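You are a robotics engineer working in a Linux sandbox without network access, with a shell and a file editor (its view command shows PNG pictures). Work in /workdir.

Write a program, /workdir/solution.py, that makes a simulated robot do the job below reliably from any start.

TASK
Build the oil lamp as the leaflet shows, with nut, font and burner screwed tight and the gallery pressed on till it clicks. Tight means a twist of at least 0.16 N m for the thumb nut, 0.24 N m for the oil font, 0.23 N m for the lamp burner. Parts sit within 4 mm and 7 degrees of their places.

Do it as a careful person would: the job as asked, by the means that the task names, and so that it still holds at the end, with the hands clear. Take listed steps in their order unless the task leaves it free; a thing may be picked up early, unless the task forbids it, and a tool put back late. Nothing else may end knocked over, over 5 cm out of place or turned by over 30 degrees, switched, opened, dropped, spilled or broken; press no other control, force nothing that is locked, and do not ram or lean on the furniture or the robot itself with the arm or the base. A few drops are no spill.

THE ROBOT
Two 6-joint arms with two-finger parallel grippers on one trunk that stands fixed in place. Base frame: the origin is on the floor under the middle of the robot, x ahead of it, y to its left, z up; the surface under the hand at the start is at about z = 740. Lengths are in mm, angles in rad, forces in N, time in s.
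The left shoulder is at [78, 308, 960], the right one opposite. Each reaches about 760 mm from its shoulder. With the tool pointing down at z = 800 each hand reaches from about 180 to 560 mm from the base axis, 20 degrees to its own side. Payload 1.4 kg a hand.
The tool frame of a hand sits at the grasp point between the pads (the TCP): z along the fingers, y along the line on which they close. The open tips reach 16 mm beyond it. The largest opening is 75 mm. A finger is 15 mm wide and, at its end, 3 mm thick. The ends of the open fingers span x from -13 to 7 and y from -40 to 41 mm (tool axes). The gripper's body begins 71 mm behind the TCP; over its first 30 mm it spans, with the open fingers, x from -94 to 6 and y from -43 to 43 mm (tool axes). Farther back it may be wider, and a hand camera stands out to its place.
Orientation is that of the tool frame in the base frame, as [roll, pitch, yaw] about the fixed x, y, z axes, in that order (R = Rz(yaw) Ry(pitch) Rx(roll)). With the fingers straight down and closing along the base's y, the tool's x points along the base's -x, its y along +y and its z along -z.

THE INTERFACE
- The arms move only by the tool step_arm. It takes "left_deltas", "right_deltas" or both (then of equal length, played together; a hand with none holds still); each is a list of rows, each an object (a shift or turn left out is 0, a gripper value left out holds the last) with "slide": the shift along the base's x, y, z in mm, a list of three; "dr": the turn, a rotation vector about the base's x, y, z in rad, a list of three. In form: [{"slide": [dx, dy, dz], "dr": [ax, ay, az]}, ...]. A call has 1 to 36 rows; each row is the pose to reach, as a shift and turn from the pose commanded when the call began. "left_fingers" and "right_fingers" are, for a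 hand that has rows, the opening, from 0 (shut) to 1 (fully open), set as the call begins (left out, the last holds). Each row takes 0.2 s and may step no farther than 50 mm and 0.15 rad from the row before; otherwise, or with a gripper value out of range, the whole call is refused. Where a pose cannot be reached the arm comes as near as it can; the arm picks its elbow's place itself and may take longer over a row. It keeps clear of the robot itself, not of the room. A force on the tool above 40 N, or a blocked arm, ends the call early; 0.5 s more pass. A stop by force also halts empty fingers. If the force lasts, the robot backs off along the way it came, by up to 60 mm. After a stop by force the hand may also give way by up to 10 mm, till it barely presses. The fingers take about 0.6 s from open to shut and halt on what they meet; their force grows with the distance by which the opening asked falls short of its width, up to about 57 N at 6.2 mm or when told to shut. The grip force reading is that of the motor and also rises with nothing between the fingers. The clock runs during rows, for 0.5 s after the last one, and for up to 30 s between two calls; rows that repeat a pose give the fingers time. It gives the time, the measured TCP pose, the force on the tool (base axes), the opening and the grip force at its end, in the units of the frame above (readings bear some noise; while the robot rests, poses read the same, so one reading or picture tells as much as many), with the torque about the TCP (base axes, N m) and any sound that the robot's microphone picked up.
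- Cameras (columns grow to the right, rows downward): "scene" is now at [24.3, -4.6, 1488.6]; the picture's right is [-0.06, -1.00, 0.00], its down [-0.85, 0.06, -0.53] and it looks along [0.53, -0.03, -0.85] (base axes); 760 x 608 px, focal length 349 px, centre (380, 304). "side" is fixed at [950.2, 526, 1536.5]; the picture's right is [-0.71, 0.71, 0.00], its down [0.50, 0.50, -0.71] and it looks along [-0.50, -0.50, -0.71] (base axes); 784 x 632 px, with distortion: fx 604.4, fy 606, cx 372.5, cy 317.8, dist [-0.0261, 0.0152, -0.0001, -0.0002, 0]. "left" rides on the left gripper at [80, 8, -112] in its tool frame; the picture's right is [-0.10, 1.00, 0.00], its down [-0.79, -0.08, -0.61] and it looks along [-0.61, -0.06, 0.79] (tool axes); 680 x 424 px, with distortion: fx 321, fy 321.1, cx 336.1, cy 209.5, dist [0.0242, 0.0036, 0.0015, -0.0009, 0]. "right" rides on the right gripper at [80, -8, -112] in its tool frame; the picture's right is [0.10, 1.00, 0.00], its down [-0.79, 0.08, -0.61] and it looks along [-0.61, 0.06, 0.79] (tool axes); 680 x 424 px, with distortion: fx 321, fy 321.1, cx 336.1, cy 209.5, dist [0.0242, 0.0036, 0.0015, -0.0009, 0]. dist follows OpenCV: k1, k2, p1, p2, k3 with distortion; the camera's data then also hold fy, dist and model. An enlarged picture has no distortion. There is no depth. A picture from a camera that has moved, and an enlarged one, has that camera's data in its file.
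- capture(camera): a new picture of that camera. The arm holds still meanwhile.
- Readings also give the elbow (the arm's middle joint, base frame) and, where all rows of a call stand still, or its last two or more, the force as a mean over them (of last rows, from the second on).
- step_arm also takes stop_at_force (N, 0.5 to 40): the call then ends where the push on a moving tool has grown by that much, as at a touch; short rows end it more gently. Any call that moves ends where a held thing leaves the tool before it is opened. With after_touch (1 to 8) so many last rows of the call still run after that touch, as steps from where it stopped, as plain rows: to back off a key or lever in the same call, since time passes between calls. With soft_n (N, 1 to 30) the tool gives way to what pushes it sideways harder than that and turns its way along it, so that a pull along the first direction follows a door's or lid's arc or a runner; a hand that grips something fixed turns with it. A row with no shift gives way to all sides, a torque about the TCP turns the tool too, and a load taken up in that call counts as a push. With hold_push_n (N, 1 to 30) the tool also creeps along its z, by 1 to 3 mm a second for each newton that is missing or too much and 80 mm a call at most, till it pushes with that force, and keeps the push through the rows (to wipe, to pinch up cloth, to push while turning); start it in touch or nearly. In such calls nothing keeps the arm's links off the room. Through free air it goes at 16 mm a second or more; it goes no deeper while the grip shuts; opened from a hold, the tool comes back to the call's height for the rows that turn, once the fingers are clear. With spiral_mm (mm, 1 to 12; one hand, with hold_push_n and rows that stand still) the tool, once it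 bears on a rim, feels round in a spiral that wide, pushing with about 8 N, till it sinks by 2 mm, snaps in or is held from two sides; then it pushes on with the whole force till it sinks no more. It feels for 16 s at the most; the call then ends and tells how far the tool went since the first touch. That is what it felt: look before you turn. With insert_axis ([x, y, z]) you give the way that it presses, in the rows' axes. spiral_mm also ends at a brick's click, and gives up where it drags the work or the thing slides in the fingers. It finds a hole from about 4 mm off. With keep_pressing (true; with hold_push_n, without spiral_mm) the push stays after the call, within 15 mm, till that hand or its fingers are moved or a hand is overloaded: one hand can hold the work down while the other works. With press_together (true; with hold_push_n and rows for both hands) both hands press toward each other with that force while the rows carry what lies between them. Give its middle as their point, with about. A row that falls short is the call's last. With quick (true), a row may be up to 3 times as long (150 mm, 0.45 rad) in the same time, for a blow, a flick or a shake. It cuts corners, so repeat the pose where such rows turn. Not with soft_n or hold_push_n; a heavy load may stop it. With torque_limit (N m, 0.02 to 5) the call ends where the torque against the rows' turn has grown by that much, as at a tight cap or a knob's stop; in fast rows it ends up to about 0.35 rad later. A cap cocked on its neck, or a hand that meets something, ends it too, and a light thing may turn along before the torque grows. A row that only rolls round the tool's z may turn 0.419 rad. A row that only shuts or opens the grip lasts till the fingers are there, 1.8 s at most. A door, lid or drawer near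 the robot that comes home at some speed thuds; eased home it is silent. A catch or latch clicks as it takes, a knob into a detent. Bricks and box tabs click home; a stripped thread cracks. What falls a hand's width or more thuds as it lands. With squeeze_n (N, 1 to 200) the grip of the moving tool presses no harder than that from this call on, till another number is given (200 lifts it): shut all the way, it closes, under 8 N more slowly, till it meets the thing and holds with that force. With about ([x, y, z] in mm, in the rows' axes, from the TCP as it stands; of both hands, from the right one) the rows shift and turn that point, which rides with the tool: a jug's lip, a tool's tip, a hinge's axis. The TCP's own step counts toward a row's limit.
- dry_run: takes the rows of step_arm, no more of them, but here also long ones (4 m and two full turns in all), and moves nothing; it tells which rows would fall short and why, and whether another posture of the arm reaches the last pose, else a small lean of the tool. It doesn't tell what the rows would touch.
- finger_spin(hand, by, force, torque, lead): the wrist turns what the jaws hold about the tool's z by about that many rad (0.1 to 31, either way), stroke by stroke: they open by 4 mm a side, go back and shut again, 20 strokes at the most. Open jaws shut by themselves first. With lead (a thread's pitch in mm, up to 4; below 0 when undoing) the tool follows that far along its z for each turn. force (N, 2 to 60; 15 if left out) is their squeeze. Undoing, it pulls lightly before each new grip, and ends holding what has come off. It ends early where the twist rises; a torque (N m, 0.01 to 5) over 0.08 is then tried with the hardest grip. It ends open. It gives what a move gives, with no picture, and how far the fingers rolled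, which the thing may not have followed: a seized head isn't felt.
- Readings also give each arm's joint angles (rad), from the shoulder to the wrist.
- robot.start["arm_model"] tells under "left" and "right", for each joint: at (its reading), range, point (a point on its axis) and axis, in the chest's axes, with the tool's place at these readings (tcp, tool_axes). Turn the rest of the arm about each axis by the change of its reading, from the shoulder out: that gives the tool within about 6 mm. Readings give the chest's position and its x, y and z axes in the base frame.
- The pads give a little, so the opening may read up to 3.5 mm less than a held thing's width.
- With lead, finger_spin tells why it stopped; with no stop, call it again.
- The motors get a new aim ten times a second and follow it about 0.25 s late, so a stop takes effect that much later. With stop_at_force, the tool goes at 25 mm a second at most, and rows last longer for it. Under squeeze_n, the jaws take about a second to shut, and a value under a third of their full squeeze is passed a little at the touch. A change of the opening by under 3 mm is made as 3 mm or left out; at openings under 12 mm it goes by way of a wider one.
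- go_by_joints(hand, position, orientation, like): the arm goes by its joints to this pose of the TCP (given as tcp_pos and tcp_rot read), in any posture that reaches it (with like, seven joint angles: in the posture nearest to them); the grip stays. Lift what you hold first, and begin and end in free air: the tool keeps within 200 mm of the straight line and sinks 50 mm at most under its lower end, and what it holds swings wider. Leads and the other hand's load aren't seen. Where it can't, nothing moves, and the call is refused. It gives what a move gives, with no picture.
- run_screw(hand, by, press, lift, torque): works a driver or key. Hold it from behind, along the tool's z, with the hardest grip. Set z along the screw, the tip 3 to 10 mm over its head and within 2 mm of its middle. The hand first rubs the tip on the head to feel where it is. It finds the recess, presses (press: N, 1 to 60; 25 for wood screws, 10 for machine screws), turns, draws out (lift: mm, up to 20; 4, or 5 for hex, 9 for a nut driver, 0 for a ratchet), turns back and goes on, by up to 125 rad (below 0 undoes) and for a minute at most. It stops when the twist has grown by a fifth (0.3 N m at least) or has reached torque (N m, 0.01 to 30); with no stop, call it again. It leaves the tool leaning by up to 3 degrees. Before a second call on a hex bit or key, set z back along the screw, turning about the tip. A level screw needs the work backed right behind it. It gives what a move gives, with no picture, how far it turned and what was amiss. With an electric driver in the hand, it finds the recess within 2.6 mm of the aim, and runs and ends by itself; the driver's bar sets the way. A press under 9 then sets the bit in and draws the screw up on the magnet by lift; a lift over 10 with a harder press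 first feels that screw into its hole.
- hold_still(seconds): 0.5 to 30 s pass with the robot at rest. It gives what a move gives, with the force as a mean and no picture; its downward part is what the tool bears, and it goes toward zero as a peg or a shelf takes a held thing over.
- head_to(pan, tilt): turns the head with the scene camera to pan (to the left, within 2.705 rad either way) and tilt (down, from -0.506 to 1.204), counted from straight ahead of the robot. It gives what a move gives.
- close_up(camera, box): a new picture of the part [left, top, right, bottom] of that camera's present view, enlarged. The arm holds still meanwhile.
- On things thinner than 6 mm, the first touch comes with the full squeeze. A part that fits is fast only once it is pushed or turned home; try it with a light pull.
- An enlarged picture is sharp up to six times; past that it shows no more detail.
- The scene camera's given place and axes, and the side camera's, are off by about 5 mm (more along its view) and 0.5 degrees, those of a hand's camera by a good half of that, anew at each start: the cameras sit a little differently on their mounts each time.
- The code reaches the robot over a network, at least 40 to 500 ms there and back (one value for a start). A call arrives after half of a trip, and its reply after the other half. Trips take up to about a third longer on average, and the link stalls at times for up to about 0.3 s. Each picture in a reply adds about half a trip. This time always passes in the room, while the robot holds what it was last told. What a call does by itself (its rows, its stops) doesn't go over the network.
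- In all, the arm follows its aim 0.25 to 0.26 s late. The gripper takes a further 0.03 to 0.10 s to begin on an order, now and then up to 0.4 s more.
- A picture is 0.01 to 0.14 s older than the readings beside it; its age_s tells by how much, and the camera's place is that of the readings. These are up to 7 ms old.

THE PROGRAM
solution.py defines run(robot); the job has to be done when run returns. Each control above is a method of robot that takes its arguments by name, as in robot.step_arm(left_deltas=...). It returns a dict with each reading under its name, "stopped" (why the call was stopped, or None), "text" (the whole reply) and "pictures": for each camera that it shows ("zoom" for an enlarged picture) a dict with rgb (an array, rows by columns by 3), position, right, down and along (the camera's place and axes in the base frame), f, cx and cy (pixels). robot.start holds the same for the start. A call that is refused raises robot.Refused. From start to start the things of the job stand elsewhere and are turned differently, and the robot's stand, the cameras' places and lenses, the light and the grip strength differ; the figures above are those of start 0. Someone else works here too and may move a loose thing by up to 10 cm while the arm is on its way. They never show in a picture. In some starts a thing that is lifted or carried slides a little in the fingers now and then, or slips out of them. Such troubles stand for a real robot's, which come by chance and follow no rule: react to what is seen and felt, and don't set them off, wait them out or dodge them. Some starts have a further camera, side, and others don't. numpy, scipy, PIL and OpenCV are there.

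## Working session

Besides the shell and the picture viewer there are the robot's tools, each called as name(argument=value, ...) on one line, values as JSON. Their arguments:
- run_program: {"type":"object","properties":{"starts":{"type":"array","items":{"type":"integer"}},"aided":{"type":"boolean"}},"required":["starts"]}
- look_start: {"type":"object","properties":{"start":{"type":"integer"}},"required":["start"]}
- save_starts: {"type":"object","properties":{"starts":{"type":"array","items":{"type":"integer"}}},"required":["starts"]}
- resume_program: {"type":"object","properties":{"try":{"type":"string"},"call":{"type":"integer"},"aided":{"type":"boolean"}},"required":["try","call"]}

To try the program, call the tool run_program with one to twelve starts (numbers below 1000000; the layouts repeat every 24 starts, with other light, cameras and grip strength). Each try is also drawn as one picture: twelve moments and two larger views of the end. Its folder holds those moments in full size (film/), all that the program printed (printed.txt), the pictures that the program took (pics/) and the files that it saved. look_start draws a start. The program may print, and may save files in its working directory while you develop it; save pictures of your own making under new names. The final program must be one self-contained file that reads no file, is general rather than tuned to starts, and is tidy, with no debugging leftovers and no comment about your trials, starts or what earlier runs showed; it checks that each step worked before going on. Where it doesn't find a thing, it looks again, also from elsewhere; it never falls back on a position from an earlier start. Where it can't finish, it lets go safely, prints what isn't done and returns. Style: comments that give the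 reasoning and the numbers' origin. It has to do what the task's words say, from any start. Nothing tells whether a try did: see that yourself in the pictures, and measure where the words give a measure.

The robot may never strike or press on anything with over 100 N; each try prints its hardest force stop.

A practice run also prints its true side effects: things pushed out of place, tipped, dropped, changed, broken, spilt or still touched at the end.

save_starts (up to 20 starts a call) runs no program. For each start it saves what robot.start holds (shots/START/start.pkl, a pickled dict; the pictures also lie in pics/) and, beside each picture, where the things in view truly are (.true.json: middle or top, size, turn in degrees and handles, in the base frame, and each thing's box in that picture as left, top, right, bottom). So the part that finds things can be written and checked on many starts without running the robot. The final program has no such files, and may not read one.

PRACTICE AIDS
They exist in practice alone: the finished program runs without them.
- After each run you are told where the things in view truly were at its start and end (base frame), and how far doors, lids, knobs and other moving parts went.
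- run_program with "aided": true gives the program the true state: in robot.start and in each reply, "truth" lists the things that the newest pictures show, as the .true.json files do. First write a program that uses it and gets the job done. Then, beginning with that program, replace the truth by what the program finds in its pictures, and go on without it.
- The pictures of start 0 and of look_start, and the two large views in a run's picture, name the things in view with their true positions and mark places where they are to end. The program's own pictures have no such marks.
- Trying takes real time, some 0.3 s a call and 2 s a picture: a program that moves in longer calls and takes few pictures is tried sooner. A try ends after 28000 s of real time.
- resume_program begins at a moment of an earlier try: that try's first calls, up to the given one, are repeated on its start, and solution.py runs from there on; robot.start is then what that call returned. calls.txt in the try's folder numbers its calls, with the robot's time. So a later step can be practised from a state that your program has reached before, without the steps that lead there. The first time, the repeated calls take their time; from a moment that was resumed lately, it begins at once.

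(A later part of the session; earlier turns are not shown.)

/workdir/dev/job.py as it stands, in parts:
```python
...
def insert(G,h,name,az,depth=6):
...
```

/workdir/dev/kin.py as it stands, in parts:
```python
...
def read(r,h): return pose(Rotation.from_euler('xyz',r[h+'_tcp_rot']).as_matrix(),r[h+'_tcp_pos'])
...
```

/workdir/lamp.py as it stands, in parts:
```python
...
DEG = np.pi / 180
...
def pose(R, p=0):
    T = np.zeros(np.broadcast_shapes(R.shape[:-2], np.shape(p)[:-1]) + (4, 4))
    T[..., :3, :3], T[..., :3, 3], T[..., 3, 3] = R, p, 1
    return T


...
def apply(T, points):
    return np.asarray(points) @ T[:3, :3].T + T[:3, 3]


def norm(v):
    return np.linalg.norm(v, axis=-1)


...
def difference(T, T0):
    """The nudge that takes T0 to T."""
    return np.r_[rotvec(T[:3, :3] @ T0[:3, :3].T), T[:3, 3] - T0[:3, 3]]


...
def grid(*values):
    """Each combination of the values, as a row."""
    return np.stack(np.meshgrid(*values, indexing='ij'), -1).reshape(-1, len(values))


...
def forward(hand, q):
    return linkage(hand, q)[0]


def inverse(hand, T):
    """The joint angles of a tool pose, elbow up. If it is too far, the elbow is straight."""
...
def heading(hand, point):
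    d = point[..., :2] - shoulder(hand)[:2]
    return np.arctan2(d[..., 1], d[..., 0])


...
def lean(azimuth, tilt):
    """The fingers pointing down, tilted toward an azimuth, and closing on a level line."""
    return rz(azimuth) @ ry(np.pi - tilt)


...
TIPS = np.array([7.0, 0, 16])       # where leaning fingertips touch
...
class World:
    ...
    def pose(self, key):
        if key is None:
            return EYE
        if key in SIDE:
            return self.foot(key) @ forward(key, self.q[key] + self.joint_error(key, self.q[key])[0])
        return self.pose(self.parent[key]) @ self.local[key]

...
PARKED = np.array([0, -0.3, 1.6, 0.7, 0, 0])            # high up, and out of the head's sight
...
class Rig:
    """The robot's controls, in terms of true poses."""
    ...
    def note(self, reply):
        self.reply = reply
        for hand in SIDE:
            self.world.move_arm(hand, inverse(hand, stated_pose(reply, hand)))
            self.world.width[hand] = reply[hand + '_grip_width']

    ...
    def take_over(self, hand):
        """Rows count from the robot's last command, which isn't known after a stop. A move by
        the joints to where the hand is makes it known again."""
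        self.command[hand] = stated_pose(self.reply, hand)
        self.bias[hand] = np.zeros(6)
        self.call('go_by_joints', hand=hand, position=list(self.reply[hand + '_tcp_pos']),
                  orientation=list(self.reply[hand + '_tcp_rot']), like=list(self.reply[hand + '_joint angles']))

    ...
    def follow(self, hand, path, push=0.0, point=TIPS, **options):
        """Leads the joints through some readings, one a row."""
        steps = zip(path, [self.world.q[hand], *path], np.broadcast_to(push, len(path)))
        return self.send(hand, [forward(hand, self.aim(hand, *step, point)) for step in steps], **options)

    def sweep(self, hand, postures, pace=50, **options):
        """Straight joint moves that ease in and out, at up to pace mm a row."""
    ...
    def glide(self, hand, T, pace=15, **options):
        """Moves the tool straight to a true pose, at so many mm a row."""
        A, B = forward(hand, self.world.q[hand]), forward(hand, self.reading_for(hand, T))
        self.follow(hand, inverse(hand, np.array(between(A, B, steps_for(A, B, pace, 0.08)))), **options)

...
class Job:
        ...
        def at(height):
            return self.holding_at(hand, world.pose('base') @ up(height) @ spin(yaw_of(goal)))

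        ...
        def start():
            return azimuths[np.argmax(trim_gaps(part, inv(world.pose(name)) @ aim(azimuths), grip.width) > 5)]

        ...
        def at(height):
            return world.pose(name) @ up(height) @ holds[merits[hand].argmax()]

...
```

```bash
cd /workdir; cat dev/wrap.py dev/sv.py dev/fake.py; ls dev
```

```text
"""dev wrapper round lamp.py: logs, snapshots, checkpoints"""
import os; os.environ['OPENBLAS_NUM_THREADS']='1'
import sys,pickle,copy,traceback,time,importlib.util,shutil
shutil.copy('/workdir/lamp.py','lamp_used.py')
spec=importlib.util.spec_from_file_location('lamp','lamp_used.py'); lamp=importlib.util.module_from_spec(spec); sys.modules['lamp']=lamp; spec.loader.exec_module(lamp)
from lamp import *
np.set_printoptions(precision=1,suppress=True,linewidth=200); cv2.setNumThreads(1)
NAME={'lamp base':'base','foot dome':'dome','black ring':'black ring','lamp stem':'stem','brass ring':'brass ring','glass bead':'bead','brass cup':'cup','shade holder':'holder','round wick':'wick','flame spreader':'spreader','glass chimney':'chimney','lamp shade':'shade','shade crown':'crown','thumb nut':'nut','oil font':'font','lamp burner':'burner'}
class S: calls=0; pics=0; truth={}; t=0; job=None; stop=None; hook=None; cpu=0
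LOG=open('log.txt','w'); SNAP=open('snaps.pkl','wb')
def log(*a): print(f'{S.calls:4d} {S.t:5.0f}',*a,file=LOG,flush=True)
def where(skip=2):
    return '/'.join(f.name for f in traceback.extract_stack()[:-skip] if 'lamp_used' in f.filename and f.name not in('attempt','build','run','<listcomp>','<lambda>'))
class Spy:
    def __init__(s,robot): s.r=robot; s.start=robot.start; s.Refused=robot.Refused
    def __getattr__(s,k):
        def f(**kw):
            S.calls+=1; r=getattr(s.r,k)(**kw); S.t=r.get('time_s',S.t); S.pics+=len(r.get('pictures') or {})
            for t in r.get('truth',[]): S.truth[NAME.get(t['name'],t['name'])]=t
            if k=='step_arm':
                h='left' if 'left_deltas' in kw else 'right'; extra=[l for l in r['text'].split('\n') if l and not l.startswith(('left_','right_','time','chest','head','left joints','right joints','truth'))]
                log('  mv',h[0],len(kw[h+'_deltas']),where(),'F',np.array(r[h+'_force']),'Mz',r[h+'_ft_torque'][2],'w',r[h+'_grip_width'],r[h+'_grasp_force'],*extra)
            return r
        return f
def terr(W,n):
    t=S.truth.get(n)
    if t is None or n not in W.local: return ''
    return f"err {W.middle(n)-t['centre']} tilt {tilt_of(W.pose(n))/DEG:.1f}/{t['tilt']}"
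def light(W):
    c=copy.copy(W); c.P=W.P.astype(np.float32)
    for k in('error','local','parent','q','width','play'): setattr(c,k,copy.deepcopy(getattr(W,k)))
    return c
def patch(cls,name):
    def deco(f):
        old=getattr(cls,name); setattr(cls,name,lambda *a,**k:f(old,*a,**k))
    return deco
@patch(Rig,'picture')
def _(old,s,*a,**k):
    v=old(s,*a,**k); v.number=S.calls; return v
@patch(World,'observe')
def _(old,W,view,names=None,least=1):
    b=light(W); r=old(W,view,names,least); w=where(); a=light(W); a.P=None
    pickle.dump(dict(n=S.calls,pic=view.number,cam=view.camera,tag=w,W=b,after=a,names=names,shares=r,truth=dict(S.truth)),SNAP); SNAP.flush()
    d={n:W.middle(n)-b.middle(n) for n in r}
    log(f'LOOK#{view.number}',view.camera,w,' '.join(f'{n[:5]}:{x:.2f}' for n,x in r.items()),'| max move',max([(round(float(norm(x)),1),n) for n,x in d.items()],default=''),*[f'| {n} {np.round(W.on_lamp(n)[:3,3],1)} {W.on_lamp(n)[:2,2]/DEG}' for n in r if W.parent[n] in SIDE and n!='base' and norm(W.on_lamp(n)[:2,3])<30])
    return r
@patch(Job,'pick')
def _(old,J,n,plan):
    H=despun(plan.hold); log('PICK',n,plan.hand,f'tilt {np.arctan2(H[0,2],-H[2,2])/DEG:.0f} merit {plan.merit:.1f} rise {plan.rise:.0f}',J.world.pose(n)[:3,3],terr(J.world,n)); old(J,n,plan)
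    log('HELD',n,(J.world.local[n]@plan.hold)[:3,3],rotvec((J.world.local[n]@plan.hold)[:3,:3])/DEG,terr(J.world,n))
@patch(Rig,'settle')
def _(old,R,h,T,point,within,tries=6):
    c=S.calls; old(R,h,T,point,within,tries); log('  settled',S.calls-c,apply(T,point)-apply(R.world.pose(h),point),'bias',R.bias[h]*1e3)
@patch(Job,'turn')
def _(old,J,h,n,limit,*a):
    a0=azimuth_of(J.world.pose(h)); r=old(J,h,n,limit,*a); t=S.truth.get(n,{}); b=S.truth.get('base',{})
    log('TURN',n,limit,r,f'{(a0-azimuth_of(J.world.pose(h))+.5)%(2*np.pi)-.5:.2f} z {J.world.local[n][2,3]:.1f} yaw {yaw_of(J.world.pose(n))/DEG:.0f} true',t.get('foot_top_z'),t.get('yaw'),'base',b.get('centre'),b.get('yaw'),b.get('tilt')); return r
@patch(Job,'inspect')
def _(old,J,h,n):
    old(J,h,n); T=J.world.on_lamp(n); log('SITS',n,T[:3,3]-[0,0,PARTS[n].seat],T[:2,2]/DEG,terr(J.world,n),'base',terr(J.world,'base'))
@patch(Job,'attempt')
def _(old,J,step,*a):
    r=old(J,step,*a); tag=a[0] if a else step.__name__; log('==== DONE' if r else '==== FAILED',tag,f'cpu {time.process_time():.0f}')
    robot,J.rig.robot=J.rig.robot,None; rep=J.rig.reply; J.rig.reply={k:v for k,v in rep.items() if k!='pictures'}
    lens=J.rig.lens; J.rig.lens={c:View(v.camera,v.stated,v.f,v.c,v.rgb[...,:0]) for c,v in lens.items()}
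    pickle.dump((J,S.calls),open(f'cp_{tag}.pkl','wb')); J.rig.robot=robot
    if tag==S.stop: raise SystemExit
    return r
def say(*a):
    if a[0].startswith('Trouble'):
        w='/'.join(f.name for f in traceback.extract_tb(sys.exc_info()[2])[1:] if 'lamp_used' in f.filename); print(S.calls,*a,'@',w); log('!!!!',*a,'@',w)
    elif not a[0].endswith('is on.'): print(*a)
lamp.print=say
def go(robot,stop=None,resume=None):
    S.stop=stop
    try:
        if resume is None: return lamp.run(Spy(robot))
        J,S.calls=pickle.load(open(resume,'rb')); J.rig.robot=Spy(robot); J.rig.note(robot.start); tag=resume.split('cp_')[1][:-4]
        for h in SIDE: J.rig.take_over(h)
        if tag=='prepare': J.attempt(J.site_base)
        for n in ORDER[ORDER.index(tag)+1 if tag in ORDER else 0:]:
            if not J.attempt(J.add,n): break
        J.attempt(J.finish)
    except SystemExit: pass
    finally: print('calls',S.calls,'t',S.t)
"""sv.py RUN TAGREGEX|#n,n [cols] [before]: overlays of logged looks"""
from h import *
import re
def snaps(run):
    run=glob.glob(f'/workdir/runs/{run}*')[0]; out=[]; f=open(run+'/snaps.pkl','rb')
    files={int(f.split('/')[-1].split('_')[0]):f for f in glob.glob(run+'/pics/*.png')}
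    while True:
        try: s=pickle.load(f)
        except EOFError: return out
        s['file']=files.get(s['pic']); s['W'].P=s['W'].P.astype(float); s['after'].P=s['W'].P; out.append(s)
def view(s): return View.of(s['cam'],loadpic(s['file']))
if __name__=='__main__':
    Z=snaps(sys.argv[1]); k=sys.argv[2]
    Z=[s for s in Z if (s['pic'] in eval('['+k[1:]+']') if k[0]=='#' else re.search(k,s['tag']))]
    Z=list({s['pic']:s for s in Z}.values())[:12]
    cols=int(sys.argv[3]) if len(sys.argv)>3 else 3
    save('a',[overlay(s['W' if len(sys.argv)>4 else 'after'],view(s),label=f"#{s['pic']} {s['cam']} {s['tag'][-40:]}") for s in Z],cols,*((680,424) if cols<3 else (530,330)))
"""planning dry runs: perfect sight, perfect arms"""
from h import *
import lamp,types
LAY=pickle.load(open('/workdir/dev/layouts.pkl','rb'))
def shuffled(st,seed):
    T,tT,half=LAY[st]; T=dict(T); rng=np.random.default_rng(seed); pool=np.array([LAY[k][0][n][:2,3] for k in LAY for n in LAY[k][0] if n not in('leaflet','base')])
    tb=Table.__new__(Table); tb.T,tb.half=tT,half; done=['base','leaflet']
    for n in sorted([n for n in T if n not in done],key=lambda n:-PARTS[n].radius):
        while True:
            xy=pool[rng.integers(len(pool))]+rng.normal(0,12,2)
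            if tb.margin(xy)>PARTS[n].radius+10 and min(distance(h,xy) for h in SIDE)<692 and all(part_gaps(PARTS[o],T[o],np.array([[[*xy,750,0.]]]),200)[0]>PARTS[n].radius+GAP for o in done): break
        T[n]=pose(rz(rng.uniform(0,6.3)),[*xy,TABLE]); done.append(n)
    return T,tT,half
GAP=25
class Fake(Rig):
    def __init__(s,lay,verbose):
        T,tT,half=lay; s.world=W=World(MOUNT); s.table=Table.__new__(Table); s.table.T,s.table.half=tT,half
        s.bias={h:np.zeros(6) for h in SIDE}; s.calibrated=set(); s.clicked=False; s.t=0; s.pics=0; s.verbose=verbose; s.turned={}; s.gripw=0; s.notes=[]
        s.lens={h:View(h,EYE,np.array([321.,321]),np.array([336.,209]),np.zeros((424,680,3),np.uint8)) for h in SIDE}
        for h in SIDE: W.move_arm(h,PARKED.copy()); W.width[h]=75
        for n in T: W.put(n,T[n])
        W.observe=lambda view,names=None,least=1:{n:0.9 for n in W.local}
    def picture(s,*a): s.pics+=1
    def follow(s,hand,path,push=0.,point=None,opening=None,torque_limit=None,squeeze_n=None):
        W=s.world
        if opening is not None: W.width[hand]=s.gripw if opening==0 else min(75,opening)
        path=np.array(path); s.t+=0.2*len(path)+1
        if not in_range(path,0.0).all(): s.notes.append('RANGE '+s.step)
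        if np.max(push)>15: s.clicked=True
        if np.abs(np.diff(np.vstack([W.q[hand],path]),axis=0)).max()>0.45: s.notes.append('JUMP '+s.step)
        near=[n for n in W.local if W.parent[n]!=hand and (n==s.step or n==s.target)]+(['wick','burner'] if s.step=='gallery' else [])
        g=s.space(hand,near).clearance(path,hand_balls(W,hand,W.width[hand]),5,True).min()
        if g<-1: s.notes.append(f'HIT {s.step} {g:.1f} {sys._getframe(1).f_code.co_name}/{sys._getframe(2).f_code.co_name}/{sys._getframe(3).f_code.co_name}')
        if torque_limit:
            left=PARTS[s.step].rest-PARTS[s.step].seat; left=left/1.25*2*np.pi-s.turned.get(s.step,0); step=0.13 if torque_limit==FEEL else 0.05
            k=int(max(left,0.2)/step)+1; stop=k<len(path); path=path[:k+1]; s.turned[s.step]=s.turned.get(s.step,0)+step*(len(path)-1); s.strokes+=1
            W.move_arm(hand,path[-1]); return stop
        W.move_arm(hand,path[-1]); return False
def make(lay,verbose=False):
    J=Job.__new__(Job); J.rig=R=Fake(lay,verbose); J.world=W=R.world; J.scout=Scout(R); J.planner=Planner(R); R.step=R.target='prep'; R.strokes=0; R.moves=[]
    J.scout.begin=lambda:None; R.lastrest={}
    def survey():
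        for h in SIDE: R.park(h)
        for n in J.scout.lost():
            T=R.lastrest[n]; P=PARTS[n]; t=tilt_of(T); r=P.resting_tilt(t); ax=unit(np.cross([0,0,1.],T[:3,2]))
            W.put(n,P.lying(rot(ax*(r-t))@T[:3,:3],apply(T,P.mass_centre)[:2])); R.moves.append(f'{n}:{t/DEG:.0f}>{r/DEG:.0f}')
    J.scout.survey=survey; fg=W.forget
    def forget(n):
        if n in W.local: R.lastrest[n]=W.pose(n)
        fg(n)
    W.forget=forget
    g0=J.grasp
    def grasp(h,n,grip,tool): R.gripw=grip.width-1; g0(h,n,grip,tool)
    J.grasp=grasp; p0=J.pick
    def pick(n,plan):
        R.target=n; H=despun(plan.hold); tilt=np.arctan2(H[0,2],-H[2,2])/DEG
        R.moves.append(f'{n[:5]}/{plan.hand[0]}{tilt:.0f}'+(f'({plan.merit:.0f})' if plan.merit<6 else '')); p0(n,plan)
    J.pick=pick; a0=J.add
    def add(n): R.step=n; a0(n)
    J.add=add; s0=J.planner.strokes
    def strokes(n):
        r=s0(n); R.moves.append(f'[{r[0][0]}{r[1]/DEG:.0f} {len(r[2])/10}]'); return r
    J.planner.strokes=strokes
    return J
import traceback
def quiet(*a):
    if 'Trouble' in a[0]:
        tb=traceback.extract_tb(sys.exc_info()[2]); m=a[0]+' @'+'/'.join(f'{f.name}:{f.lineno}' for f in tb[1:])
        if m not in SAID: print('   ',m); SAID.append(m)
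lamp.print=quiet; SAID=[]
if __name__=='__main__':
    for a in sys.argv[1:]:
        st,*seed=map(int,a.split(':')); J=make(shuffled(st,seed[0]) if seed else LAY[st]); t0=time.process_time(); SAID.clear(); left=J.build(); R=J.rig
        print(a,'LEFT' if left else 'ok',left[:1],f'cpu {time.process_time()-t0:.0f} robot {R.t:.0f}s pics {R.pics} strokes {R.strokes} site',J.planner.lane[1],' '.join(R.moves),sorted(set(R.notes)),flush=True)
__pycache__
act.py
cal1.pkl
close.pkl
e0.py
e1.py
e10.py
e11.py
e12.py
e13.py
e14.py
e15.py
e16.py
e17.py
e18.py
e2.py
e20.py
e21.py
e22.py
e23.py
e24.py
e25.py
e26.py
e27.py
e28.py
e3.py
e4.py
e5.py
e6.py
e7.py
e8.py
e9.py
fake.py
fit.py
h.py
job.py
kin.py
layouts.pkl
mk_layouts.py
parts.py
plan.py
plot.py
rig.py
sv.py
vis.py
world.py
wrap.py
```

```bash
cd /workdir; cat dev/h.py; grep -n -B12 -A12 "blocked" runs/025_start7/log.txt | cut -c1-260 | head -90
```

```text
"""offline helpers for the new code (lamp.py)"""
import os; os.environ['OPENBLAS_NUM_THREADS']='1'
import sys,json,glob,pickle,time; sys.path.insert(0,'/workdir')
from lamp import *
from PIL import Image
np.set_printoptions(precision=2,suppress=True,linewidth=170); cv2.setNumThreads(1)
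NAME={'lamp base':'base','foot dome':'dome','black ring':'black ring','lamp stem':'stem','brass ring':'brass ring','glass bead':'bead','brass cup':'cup','shade holder':'holder','round wick':'wick','flame spreader':'spreader','glass chimney':'chimney','lamp shade':'shade','shade crown':'crown','thumb nut':'nut','oil font':'font','lamp burner':'burner'}
def loadpic(f):
    p=json.load(open(f[:-4]+'.json')); p['rgb']=np.array(Image.open(f).convert('RGB')); return p
def save(name,ims,cols,w=None,h=None):
    w=w or max(i.shape[1] for i in ims); h=h or max(i.shape[0] for i in ims); o=Image.new('RGB',(w*cols,h*((len(ims)+cols-1)//cols)))
    for k,i in enumerate(ims):
        s=min(w/i.shape[1],h/i.shape[0]); o.paste(Image.fromarray(i).resize((int(i.shape[1]*s),int(i.shape[0]*s)),Image.LANCZOS),((k%cols)*w,(k//cols)*h))
    o.save('/workdir/pics/'+name+'.png')
def layout(st):
    t=[]
    for f in glob.glob(f'/workdir/shots/{st%24}/pics/*.true.json'): x=json.load(open(f)); t+=x if isinstance(x,list) else x['things']
    return {NAME[x['name']]:pose(rz(x['yaw']*DEG),[*x['centre'][:2],740]) for x in t}
def overlay(W,v,names=None,label=None):
    im=v.rgb.copy()
    for n,(o,J) in W.outlines(v,list(W.local) if names is None else names,300).items():
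        for u in o.uv: cv2.circle(im,tuple(np.round(u*16).astype(int).tolist()),9,(255,0,0),-1,cv2.LINE_AA,4)
    if label: cv2.putText(im,label,(4,16),0,0.6,(255,255,0),2)
    return im
MOUNT={'left':pose(rot([-0.4965,-0.5475,1.602]),[80.05,7.7,-111.1]),'right':pose(rot([-0.5338,-0.4842,1.4154]),[80.1,-7.7,-111.0])}
def survey(st):
    fs=sorted(glob.glob(f'/workdir/runs/024_start{st}/pics/0[01]*.png')); fs=[f for f in fs if '000_' not in f and ('scene' in f or 'zoom' in f)]
    W=World(MOUNT)
    for h in SIDE: W.move_arm(h,np.array([0.9*SIDE[h],-0.1,1.8,1.3,0,0])); W.width[h]=75
    return W,[View.of('scene',loadpic(f)) for f in fs]
178- 154   277 PICK base left tilt 50 merit 9.3 rise 68 [627.7  54.6 738.9] err [-0.3 -3.4 -1.1] tilt 0.0/0
179- 155   281   mv r 12 site_base/fetch/pick/park/travel/sweep/follow/send/call F [ 2.2 -1.1  3.1] Mz 0.0 w 43.4 0.2
180- 156   284   mv l 12 site_base/fetch/pick/travel/sweep/follow/send/call F [-5.5  3.5  0.5] Mz -0.05 w 23.6 0.1
181- 157   284 LOOK#157 left site_base/fetch/pick/look leafl:0.71 base:0.76 | max move (1.6, 'base')
182- 157   284   settled 0 [-0.2 -0.6 -3.7] bias [ -1.3   1.4   1.9 -11.1  -3.6  -1.1]
183- 158   287   mv l 4 site_base/fetch/pick/glide/follow/send/call F [-10.6   5.7  -1. ] Mz -0.01 w 23.6 0.0
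184- 159   287 LOOK#159 left site_base/fetch/pick/close_look/look leafl:0.91 base:0.89 | max move (4.1, 'base')
185- 160   288   mv l 1 site_base/fetch/pick/grasp/settle/glide/follow/send/call F [-3.5  0.7 -0.3] Mz -0.03 w 23.6 0.1
186- 161   290   mv l 1 site_base/fetch/pick/grasp/settle/glide/follow/send/call F [ 4.7 -2.2 -0.2] Mz 0.04 w 23.6 0.0
187- 162   291   mv l 1 site_base/fetch/pick/grasp/settle/glide/follow/send/call F [-1.7  0.1 -1.7] Mz 0.04 w 23.6 0.0
188- 162   291   settled 3 [0.3 0.5 1. ] bias [-0.1 -5.6  3.5 -8.2 -1.1 -1. ]
189- 163   292   mv l 3 site_base/fetch/pick/grasp/fingers/follow/send/call F [ 1.  -1.2 -0.4] Mz 0.06 w 7.6 57.0
190: 164   295   mv l 6 site_base/fetch/pick/glide/follow/send/call F [-1.6  0.5 -0.1] Mz 0.04 w 7.6 57.4 stops so far: 1 stopped in row 6 (left hand): the arm was blocked; the commanded pose is now the measured one
191: 165   296 !!!! Trouble: the left arm stopped: stopped in row 6 (left hand): the arm was blocked; the commanded pose is now the measured one. @ site_base/fetch/pick/glide/follow/send
192- 166   301   mv l 23 free_hands/set_down/travel/sweep/follow/send/call F [ -0.2   2.9 -10.4] Mz -0.15 w 7.6 56.9 stops so far: 1
193- 167   303   mv l 2 free_hands/set_down/settle/glide/follow/send/call F [ 2.5 -2.  -3. ] Mz -0.08 w 7.6 56.9 stops so far: 1
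194- 168   304   mv l 1 free_hands/set_down/settle/glide/follow/send/call F [ 1.5 -2.8 -6.6] Mz 0.03 w 7.6 56.3 stops so far: 1
195- 169   305   mv l 1 free_hands/set_down/settle/glide/follow/send/call F [-2.   1.2 -5.5] Mz -0.02 w 7.6 56.6 stops so far: 1
196- 169   305   settled 3 [ 3.2 -3.8  0.4] bias [ -1.2   8.2  -4.4 -12.6  -2.3  -0.9]
197- 170   307   mv l 4 free_hands/set_down/glide/follow/send/call F [-1.8  1.1 -3.3] Mz -0.04 w 7.6 56.5 stops so far: 1
198- 171   308   mv l 3 free_hands/set_down/release/follow/send/call F [-2.   0.6  2.5] Mz -0.01 w 7.6 56.8 stops so far: 1
199- 172   310   mv l 3 free_hands/set_down/release/fingers/follow/send/call F [-0.9 -1.3  0.3] Mz -0.01 w 24.7 0.1 stops so far: 1
200- 173   312   mv l 4 free_hands/set_down/back_off/glide/follow/send/call F [ 1.7 -2.2 -3.2] Mz -0.08 w 24.7 0.1 stops so far: 1
201- 174   315   mv l 13 free_hands/set_down/survey/park/travel/sweep/follow/send/call F [3.5 0.9 5.1] Mz 0.03 w 24.7 0.0 stops so far: 1
202- 182   315 LOOK#175 scene free_hands/set_down/survey holde:0.90 crown:0.95 cup:0.93 galle:0.80 bead:0.83 sprea:0.81 brass:0.95 | max move (0.7, 'brass ring')
203- 182   315 LOOK#176 scene free_hands/set_down/survey holde:0.90 block:0.93 crown:0.97 cup:0.91 galle:0.81 black:0.93 wick:1.00 bead:0.91 sprea:0.83 | max move (0.4, 'block')
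```

```bash
cd /workdir; python3 dev/sv.py 025_start7 '#232,233' 2 && cp pics/a.png pics/b.png; python3 dev/sv.py 025_start9 '#133,233,234' 2; python3 - <<'E'
import cv2,numpy as np
a=cv2.imread('/workdir/pics/a.png');b=cv2.imread('/workdir/pics/b.png')
cv2.imwrite('/workdir/pics/a.png',np.vstack([b,a]))
E
```

```text
Traceback (most recent call last):
  File "/workdir/dev/sv.py", line 17, in <module>
    save('a',[overlay(s['W' if len(sys.argv)>4 else 'after'],view(s),label=f"#{s['pic']} {s['cam']} {s['tag'][-40:]}") for s in Z],cols,*((680,424) if cols<3 else (530,330)))
                                                             ~~~~^^^
  File "/workdir/dev/sv.py", line 11, in view
    def view(s): return View.of(s['cam'],loadpic(s['file']))
                                         ~~~~~~~^^^^^^^^^^^
  File "/workdir/dev/h.py", line 9, in loadpic
    p=json.load(open(f[:-4]+'.json')); p['rgb']=np.array(Image.open(f).convert('RGB')); return p
                     ~^^^^^
TypeError: 'NoneType' object is not subscriptable
Traceback (most recent call last):
  File "/workdir/dev/sv.py", line 17, in <module>
    save('a',[overlay(s['W' if len(sys.argv)>4 else 'after'],view(s),label=f"#{s['pic']} {s['cam']} {s['tag'][-40:]}") for s in Z],cols,*((680,424) if cols<3 else (530,330)))
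                                                             ~~~~^^^
  File "/workdir/dev/sv.py", line 11, in view
    def view(s): return View.of(s['cam'],loadpic(s['file']))
                                         ~~~~~~~^^^^^^^^^^^
  File "/workdir/dev/h.py", line 9, in loadpic
    p=json.load(open(f[:-4]+'.json')); p['rgb']=np.array(Image.open(f).convert('RGB')); return p
                     ~^^^^^
TypeError: 'NoneType' object is not subscriptable
[ WARN:0@0.049] global loadsave.cpp:275 findDecoder imread_('/workdir/pics/b.png'): can't open/read file: check file path/integrity
Traceback (most recent call last):
  File "<stdin>", line 3, in <module>
ValueError: all the input arrays must have same number of dimensions, but the array at index 0 has 2 dimension(s) and the array at index 1 has 3 dimension(s)
```

```bash
cd /workdir; ls runs/025_start7/pics | wc -l; ls runs/025_start7/pics | tail -30 | tr '\n' ' '; ls runs/025_start7; grep -n "LOOK#23[0-9]" runs/025_start7/log.txt | cut -c1-200; sed -n 160,170p runs/025_start7/calls.txt | cut -c1-300; du -sh runs/025_start7
```

```text
238
296_zoom.json 296_zoom.png 298_left.json 298_left.png 301_zoom.json 301_zoom.png 302_zoom.json 302_zoom.png 303_zoom.json 303_zoom.png 305_zoom.json 305_zoom.png 306_zoom.json 306_zoom.png 314_zoom.json 314_zoom.png 315_zoom.json 315_zoom.png 317_zoom.json 317_zoom.png 318_zoom.json 318_zoom.png 327_zoom.json 327_zoom.png 328_zoom.json 328_zoom.png 334_zoom.json 334_zoom.png 335_zoom.json 335_zoom.png __pycache__
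calls.txt
cp_black ring.pkl
cp_dome.pkl
cp_prepare.pkl
cp_site_base.pkl
film
film.png
lamp_used.py
log.txt
pics
printed.txt
snaps.pkl
solution.py
279: 230   385 LOOK#230 right add/put_on/inspect shade:0.83 stem:0.69 chimn:0.55 wick:0.94 nut:0.94 font:0.81 burne:0.61 base:0.83 | max move (0.4, 'base')
280: 231   385 LOOK#231 left add/put_on/inspect/close_look/look holde:0.96 block:0.95 cup:0.85 black:0.93 bead:0.94 base:0.87 dome:0.88 | max move (1.6, 'dome')
283: 232   385 LOOK#232 scene add/look leafl:0.94 shade:0.89 holde:0.75 block:0.93 crown:0.94 stem:0.00 galle:0.80 black:0.82 bead:0.64 brass:0.61 base:0.79 dome:0.84 | max move (0.1, 'dome')
284: 233   385 LOOK#233 scene add/expect/close_look/look shade:0.78 stem:0.15 | max move (0.1, 'shade')
160 288.4 s step_arm
161 289.5 s step_arm
162 290.6 s step_arm
163 292.1 s step_arm
164 294.7 s step_arm
165 295.8 s go_by_joints
166 301.3 s step_arm
167 302.7 s step_arm
168 304.0 s step_arm
169 305.2 s step_arm
170 306.9 s step_arm
84M	runs/025_start7
```

```bash
cd /workdir; ls runs/025_start7/pics | grep png | tr '\n' ' '; grep -c LOOK runs/025_start7/log.txt; grep -c -E "capture|close_up" runs/025_start7/calls.txt; cat runs/025_start7/printed.txt | tail
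```

```text
000_left.png 000_right.png 000_scene.png 000_side.png 007_scene.png 008_zoom.png 009_zoom.png 010_zoom.png 011_zoom.png 012_zoom.png 013_zoom.png 014_zoom.png 016_zoom.png 019_left.png 022_left.png 025_left.png 027_left.png 031_left.png 034_left.png 036_left.png 040_right.png 043_right.png 045_right.png 048_right.png 051_right.png 054_right.png 057_right.png 061_left.png 063_zoom.png 068_zoom.png 071_left.png 072_zoom.png 081_left.png 084_left.png 086_zoom.png 087_zoom.png 097_zoom.png 100_left.png 101_zoom.png 110_left.png 114_right.png 116_zoom.png 120_zoom.png 123_right.png 124_zoom.png 132_right.png 134_right.png 136_zoom.png 145_zoom.png 147_right.png 148_zoom.png 155_right.png 157_right.png 158_zoom.png 162_zoom.png 171_zoom.png 174_right.png 175_zoom.png 183_right.png 187_left.png 189_zoom.png 207_zoom.png 208_zoom.png 209_zoom.png 210_zoom.png 211_zoom.png 212_zoom.png 213_zoom.png 214_zoom.png 215_zoom.png 216_zoom.png 217_zoom.png 218_zoom.png 219_zoom.png 220_zoom.png 221_zoom.png 222_zoom.png 223_scene.png 225_left.png 228_zoom.png 238_zoom.png 241_right.png 243_zoom.png 244_zoom.png 245_zoom.png 247_zoom.png 248_zoom.png 257_zoom.png 258_zoom.png 264_zoom.png 265_zoom.png 267_scene.png 268_zoom.png 277_zoom.png 278_zoom.png 279_zoom.png 280_zoom.png 281_zoom.png 282_zoom.png 283_zoom.png 285_zoom.png 286_scene.png 288_right.png 290_zoom.png 296_zoom.png 298_left.png 301_zoom.png 302_zoom.png 303_zoom.png 305_zoom.png 306_zoom.png 314_zoom.png 315_zoom.png 317_zoom.png 318_zoom.png 327_zoom.png 328_zoom.png 334_zoom.png 335_zoom.png 139
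115
165 Trouble: the left arm stopped: stopped in row 6 (left hand): the arm was blocked; the commanded pose is now the measured one. @ site_base/fetch/pick/glide/follow/send
233 Trouble: the stem is no longer where it was. @ add/expect
calls 297 t 471.3
```

```bash
cd /workdir; python3 - <<'E'
s=open('dev/sv.py').read()
s=s.replace("""    files={int(f.split('/')[-1].split('_')[0]):f for f in glob.glob(run+'/pics/*.png')}
""","""    fs=sorted([f for f in glob.glob(run+'/pics/*.png') if '/000_' not in f],key=lambda f:int(f.split('/')[-1].split('_')[0]))
    ns=[int(l.split()[0]) for l in open(run+'/calls.txt') if 'capture' in l or 'close_up' in l]
    files=dict(zip(ns[::-1],fs[::-1]))
""")
open('dev/sv.py','w').write(s)
E
python3 dev/sv.py 025_start7 '#232,233' 2 && cp pics/a.png pics/b.png; python3 dev/sv.py 025_start9 '#133,233,234' 2; python3 - <<'E'
import cv2,numpy as np
a=cv2.imread('/workdir/pics/a.png');b=cv2.imread('/workdir/pics/b.png')
cv2.imwrite('/workdir/pics/a.png',np.vstack([b,a]))
E
```

```text
(no output)
```

View /workdir/pics/a.png

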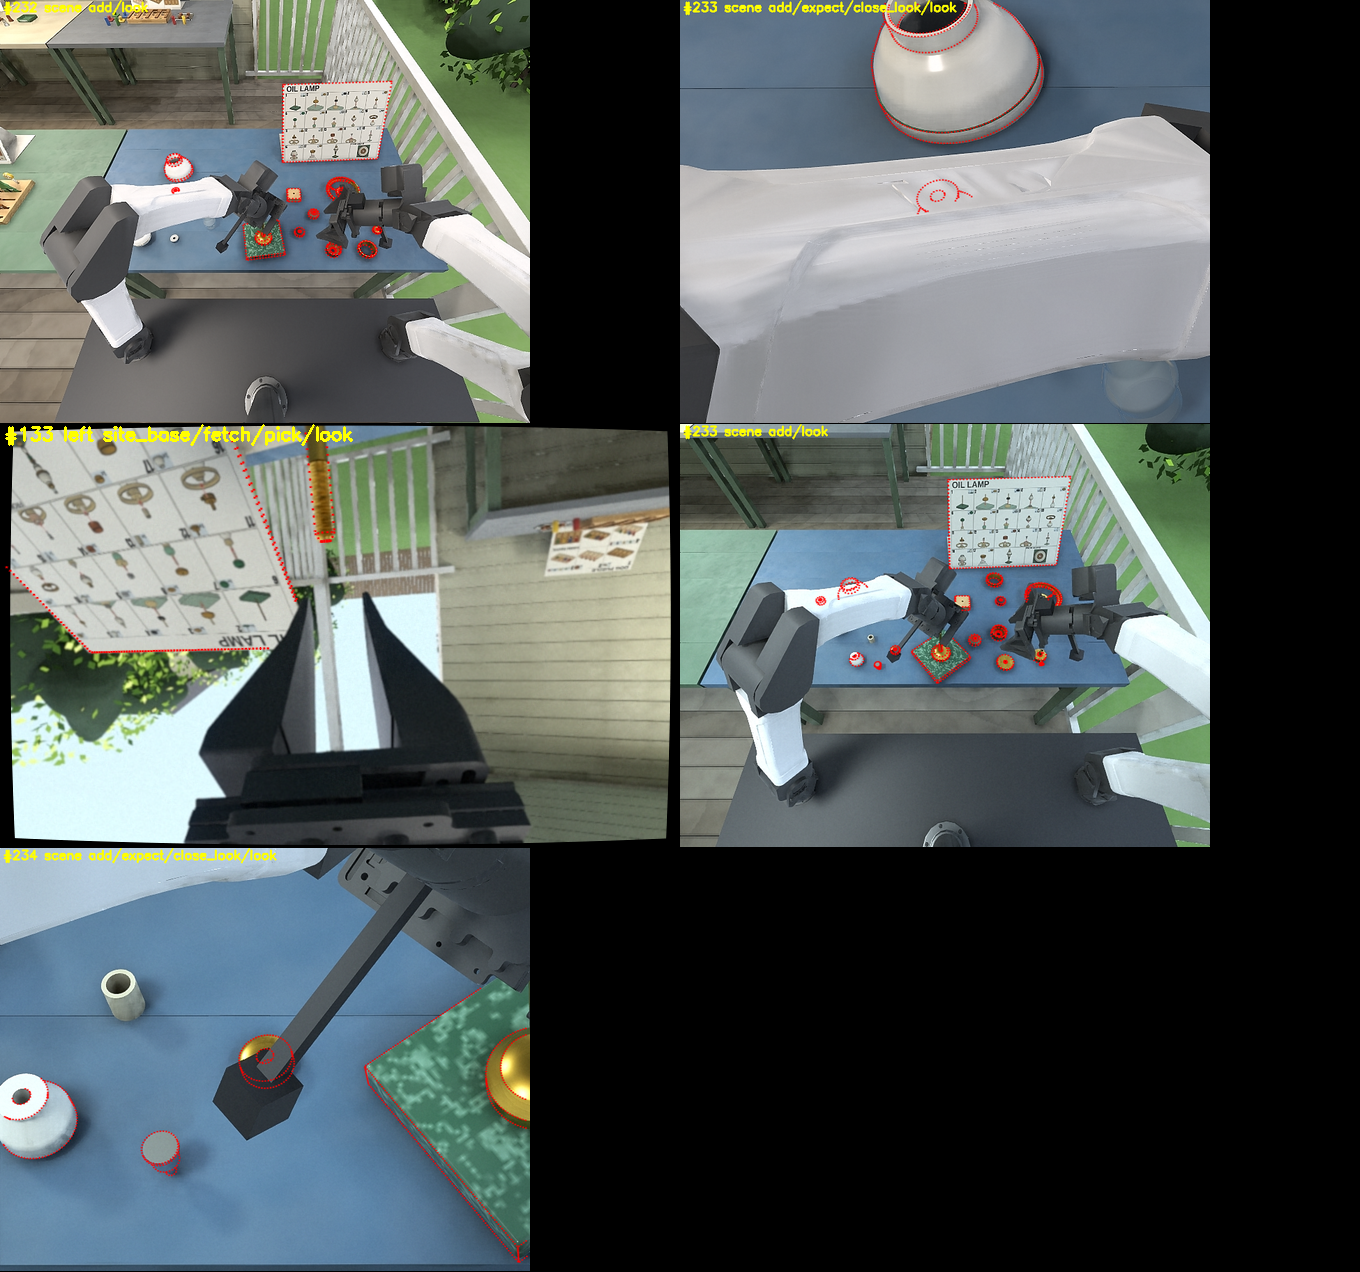

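```bash
cd /workdir; for s in 9; do grep -n -A32 "PICK base" runs/025_start$s/log.txt | grep -v "LOOK.*survey" | cut -c1-250 | sed 's#/follow/send/call##' | tail -42; done; for s in 0 2; do grep -A22 "PICK base" runs/025_start$s/log.txt | grep -v "LOOK.*survey" | cut -c1-200 | sed 's#/follow/send/call##' | tail -17; done
```

```text
150: 131   197 PICK base left tilt 62 merit 7.2 rise 68 [714.8  94.4 738.9] err [ 4.8 -3.6 -1.1] tilt 0.0/0
151- 132   201   mv l 11 site_base/fetch/pick/travel/sweep F [-14.5   5.2  -2. ] Mz -0.05 w 23.9 0.2
152- 133   201 LOOK#133 left site_base/fetch/pick/look leafl:0.79 base:0.46 | max move (0.3, 'base')
153- 133   201 !!!! Trouble: the base is not where it should be. @ site_base/fetch/pick/expect
154- 134   202   mv l 2 free_hands/release F [ 8.5 -2.8  1.4] Mz 0.04 w 23.9 0.0
155- 135   204   mv l 3 free_hands/release/fingers F [ 1.8 -0.1  1.3] Mz -0.01 w 41.0 0.1
156- 136   205   mv l 4 free_hands/back_off/glide F [13.3 -4.4  1.6] Mz 0.0 w 41.0 0.1
157- 137   208   mv l 11 survey/park/travel/sweep F [2.6 0.6 1.6] Mz 0.0 w 41.0 0.1
174: 145   208 PICK base left tilt 62 merit 8.6 rise 68 [715.1  94.6 738.9] err [ 5.1 -3.4 -1.1] tilt 0.0/0
175- 146   215   mv l 13 site_base/fetch/pick/travel/sweep F [-8.9  1.5 -1.4] Mz 0.04 w 23.9 0.0
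176- 147   215 LOOK#147 left site_base/fetch/pick/look leafl:0.68 base:0.64 | max move (1.5, 'base')
177- 148   216   mv l 1 site_base/fetch/pick/settle/glide F [-6.7  3.4 -0.8] Mz 0.02 w 23.9 0.1
178- 148   216   settled 1 [-1.1  0.9  3.1] bias [ 0.4  0.7  3.  -2.4 -0.6 -0.6]
179- 149   218   mv l 4 site_base/fetch/pick/glide F [ 8.7 -2.5  1.2] Mz 0.0 w 23.9 0.1
180- 150   218 LOOK#150 left site_base/fetch/pick/close_look/look leafl:0.80 base:0.79 crown:0.82 | max move (0.2, 'base')
181- 151   219   mv l 2 site_base/fetch/pick/grasp/settle/glide F [-12.9   3.2   2. ] Mz -0.04 w 23.9 0.0
182- 152   220   mv l 1 site_base/fetch/pick/grasp/settle/glide F [11.1 -4.7 -0.9] Mz 0.12 w 23.9 0.0
183- 153   221   mv l 1 site_base/fetch/pick/grasp/settle/glide F [-3.5  0.5  0.7] Mz 0.02 w 23.9 0.0
184- 153   221   settled 3 [0.5 0.4 0.4] bias [-0.   1.3  5.9 -6.4  1.8 -0.9]
185- 154   222   mv l 3 site_base/fetch/pick/grasp/fingers F [1.7 0.  1.1] Mz 0.0 w 7.4 53.6
186- 155   225   mv l 7 site_base/fetch/pick/glide F [-4.7  1.  -1.7] Mz 0.05 w 7.4 53.7 stops so far: 1 stopped in row 7 (left hand): the arm was blocked; the commanded pose is now the measured one
187- 156   226 !!!! Trouble: the left arm stopped: stopped in row 7 (left hand): the arm was blocked; the commanded pose is now the measured one. @ site_base/fetch/pick/glide/follow/send
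188- 157   232   mv l 27 free_hands/set_down/travel/sweep F [ 1.5 -0.7 -8. ] Mz -0.03 w 7.6 54.3 stops so far: 1
189- 158   233   mv l 1 free_hands/set_down/settle/glide F [-3.7  3.6 -5.3] Mz -0.1 w 7.6 53.7 stops so far: 1
190- 159   234   mv l 1 free_hands/set_down/settle/glide F [-2.4  1.6 -6.6] Mz 0.01 w 7.6 53.8 stops so far: 1
191- 160   235   mv l 1 free_hands/set_down/settle/glide F [-1.8  0.1  1.4] Mz 0.0 w 7.6 53.3 stops so far: 2 stopped in row 1 (left hand): the arm was blocked; the commanded pose is now the measured one
192- 161   236 !!!! Trouble: the left arm stopped: stopped in row 1 (left hand): the arm was blocked; the commanded pose is now the measured one. @ free_hands/set_down/settle/glide/follow/send
193- 162   237   mv l 3 free_hands/set_down/travel/sweep F [  5.1  -4.9 -14.3] Mz -0.01 w 7.6 53.9 stops so far: 2
194- 163   238   mv l 1 free_hands/set_down/settle/glide F [-0.3  0.6 -4.2] Mz 0.03 w 7.6 54.2 stops so far: 2
195- 164   240   mv l 1 free_hands/set_down/settle/glide F [ 1.3 -0.5 -1.1] Mz 0.0 w 7.6 54.5 stops so far: 3 stopped in row 1 (left hand): the arm was blocked; the commanded pose is now the measured one
196- 165   241 !!!! Trouble: the left arm stopped: stopped in row 1 (left hand): the arm was blocked; the commanded pose is now the measured one. @ free_hands/set_down/settle/glide/follow/send
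197- 166   244   mv l 10 free_hands/set_down/travel/sweep F [-2.9  1.2 -5.5] Mz 0.14 w 7.6 54.0 stops so far: 3
198- 167   244   mv l 1 free_hands/set_down/settle/glide F [-0.6 -0.3 -6.3] Mz -0.05 w 7.6 54.0 stops so far: 3
199- 168   245   mv l 1 free_hands/set_down/settle/glide F [-2.7  0.5 -9.9] Mz -0.02 w 7.6 54.0 stops so far: 3
200- 169   246   mv l 1 free_hands/set_down/settle/glide F [-0.3 -0.1 -8.9] Mz -0.02 w 7.6 54.0 stops so far: 3
201- 169   246   settled 3 [ 5.5 -3.9  5.4] bias [  0.7  -2.6  -2.4 -12.9   4.3  -0.3]
202- 170   248   mv l 3 free_hands/set_down/glide F [ 0.5 -0.1 -3.6] Mz 0.0 w 7.6 54.1 stops so far: 3
203- 171   249   mv l 3 free_hands/set_down/release F [0.1 0.  0.4] Mz -0.01 w 7.6 54.5 stops so far: 3
204- 172   250   mv l 3 free_hands/set_down/release/fingers F [-0.6  0.5 -0.1] Mz -0.02 w 24.5 0.2 stops so far: 3
205- 173   252   mv l 4 free_hands/set_down/back_off/glide F [ 2.3 -2.4 -1.5] Mz 0.07 w 24.5 0.0 stops so far: 3
206- 174   255   mv l 12 free_hands/set_down/survey/park/travel/sweep F [-1.3 -0.8 -2.8] Mz -0.03 w 24.5 0.1 stops so far: 3
  66   126 LOOK#66 left site_base/fetch/pick/close_look/look leafl:0.78 base:0.86 holde:0.80 sprea:0.76 | max move (3.9, 'base')
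  67   127   mv l 1 site_base/fetch/pick/grasp/settle/glide F [ 6.3 -2.2 -0.4] Mz -0.02 w 23.9 0.0
  67   127   settled 1 [-0.1 -0.8 -0.7] bias [ 0.1  3.6 -4.7  1.7 -0.4 -0.6]
  68   128   mv l 3 site_base/fetch/pick/grasp/fingers F [0.5 1.  0.3] Mz 0.02 w 7.4 56.9
  69   130   mv l 5 site_base/fetch/pick/glide F [ -0.8   0.  -12. ] Mz -0.03 w 7.4 57.6
  70   130 LOOK#70 left site_base/fetch/pick/check_hold leafl:0.79 holde:0.91 block:1.00 sprea:0.78 base:0.97 | max move (2.2, 'base')
  70   130 HELD base [-0.1 -0.3 -1. ] [ 0.  -0.5  0.1] err [-7.9 -3.4  0.9] tilt 3.8/3
  71   134   mv l 14 site_base/set_down/travel/sweep F [ 3.2 -1.1 -7. ] Mz -0.08 w 7.4 57.2
  72   134 LOOK#72 left site_base/set_down/look leafl:0.92 holde:0.87 block:0.91 crown:0.74 burne:0.73 cup:0.92 galle:0.90 sprea:0.50 base:0.62 | max move (1.1, 'base')
  73   134 LOOK#73 left site_base/set_down/check_hold leafl:0.96 holde:0.82 block:0.91 crown:0.92 burne:0.69 cup:0.92 galle:0.93 sprea:0.47 base:0.90 | max move (3.9, 'base')
  74   136   mv l 2 site_base/set_down/settle/glide F [-8.1  6.7 -3.9] Mz -0.04 w 7.4 57.1
  75   136   mv l 1 site_base/set_down/settle/glide F [-2.9  1.  -4.5] Mz 0.01 w 7.4 56.7
  76   137   mv l 1 site_base/set_down/settle/glide F [-9.3  6.8 -5.7] Mz -0.08 w 7.4 57.7
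  76   137   settled 3 [ 6.5 -5.2  2. ] bias [  1.6   5.6  -2.8 -25.    0.5  -1. ]
  77   139   mv l 4 site_base/set_down/glide F [-2.7  1.9  2.3] Mz -0.01 w 7.4 57.1
  78   140   mv l 3 site_base/set_down/release F [-1.8 -0.5  3.5] Mz 0.1 w 7.4 57.1
  79   141   mv l 3 site_base/set_down/release/fingers F [-0.3 -0.8  1.3] Mz 0.01 w 24.5 0.1
 153   290   mv l 1 site_base/fetch/pick/grasp/settle/glide F [-4.1  0.9  1.9] Mz -0.02 w 24.0 0.0
 153   290   settled 1 [ 0.6  0.  -0.3] bias [-0.2  5.5 -6.4  3.4 -0.3  0.7]
 154   291   mv l 3 site_base/fetch/pick/grasp/fingers F [-2.6  0.8 -1.1] Mz -0.07 w 7.5 53.0
 155   293   mv l 5 site_base/fetch/pick/glide F [ -0.4   0.1 -11.8] Mz 0.0 w 7.5 53.0
 156   293 LOOK#156 left site_base/fetch/pick/check_hold leafl:0.94 shade:0.78 holde:0.85 block:0.94 chimn:0.95 black:0.76 base:0.87 | max move (2.6, 'base')
 156   293 HELD base [-2.9  0.4  2.2] [0.  1.1 0.2] err [ 1.   0.4 -1. ] tilt 3.0/2
 157   298   mv l 17 site_base/set_down/travel/sweep F [ 1.3 -1.8 -8.7] Mz -0.01 w 7.5 53.1
 158   298 LOOK#158 left site_base/set_down/look leafl:0.92 block:0.94 crown:0.94 galle:0.88 chimn:0.64 black:0.83 base:0.91 | max move (1.1, 'base')
 159   298 LOOK#159 left site_base/set_down/check_hold leafl:0.94 block:0.94 crown:0.91 galle:0.91 chimn:0.67 black:0.83 base:0.92 | max move (0.4, 'base')
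 160   302   mv l 2 site_base/set_down/settle/glide F [-2.8  2.6 -6.4] Mz -0.02 w 7.5 52.5
 161   303   mv l 1 site_base/set_down/settle/glide F [  3.4  -3.  -11.3] Mz 0.08 w 7.5 52.9
 162   304   mv l 1 site_base/set_down/settle/glide F [ 0.8 -0.5 -7.7] Mz 0.01 w 7.5 52.8
 162   304   settled 3 [ 3.7 -3.3  4.7] bias [-0.3 -2.7 -3.4 -9.3 -1.   1.1]
 163   305   mv l 2 site_base/set_down/glide F [-1.3  0.4 -8.8] Mz 0.1 w 7.5 53.4
 164   307   mv l 2 site_base/set_down/release F [-3.9  4.4 -1.6] Mz -0.12 w 7.5 52.8
 165   308   mv l 3 site_base/set_down/release/fingers F [ 0.8 -0.5  0.1] Mz -0.02 w 24.6 0.0
 166   310   mv l 4 site_base/set_down/back_off/glide F [ 3.5 -3.   0.4] Mz 0.06 w 24.6 0.2
```

```bash
cd /workdir; cat > solution.py <<'E'
import sys; sys.path.insert(0,'/workdir/dev')
import wrap
from lamp import *
def run(robot):
    R=Rig(robot); W=R.world; h='left'
    things=np.array([t['centre'][:2] for t in robot.start['truth']])
    xy=grid(np.arange(380,480,10.),np.arange(100,400,10.)); xy=xy[np.argmax(cdist(xy,things).min(1))]
    print(xy,cdist([xy],things).min())
    R.take_over(h); R.sweep(h,[PARKED],opening=5)
    def offs(r):
        q=W.q[h]; c=inverse(h,R.command[h]); x=difference(R.command[h],forward(h,q))
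        return f"F {np.round(r[h+'_force'],1)} dq {np.round(c-q,3)} pos {norm(x[3:]):.0f} rot {norm(x[:3]):.2f} tip {np.round(apply(forward(h,q),TIPS),1)}"
    for tilt in (11,25,42,-10):
        Rr=lean(heading(h,xy),tilt*DEG); at=lambda z:pose(Rr,np.r_[xy,740+z]-Rr@TIPS)
        R.sweep(h,[inverse(h,at(150))]); R.glide(h,at(30))
        r=robot.step_arm(left_deltas=[{'slide':[0,0,-5.*k]} for k in range(1,14)],stop_at_force=6); R.note(r); R.take_over(h)
        q=W.q[h]; f=0; print('tilt',tilt,r['stopped'],np.round(apply(forward(h,q),TIPS),1))
        try:
            while f<38:
                try: R.follow(h,[q]*3,push=f+np.arange(1,4))
                except Trouble as t: print(f+3,t,R.reply['text'][-200:]); raise
                f+=3
                if f>11: print(f,offs(R.reply))
            R.follow(h,[q]*8,push=np.linspace(f,0,8))
        except Trouble: pass
        R.glide(h,at(150))
E
```

```text
(no output)
```

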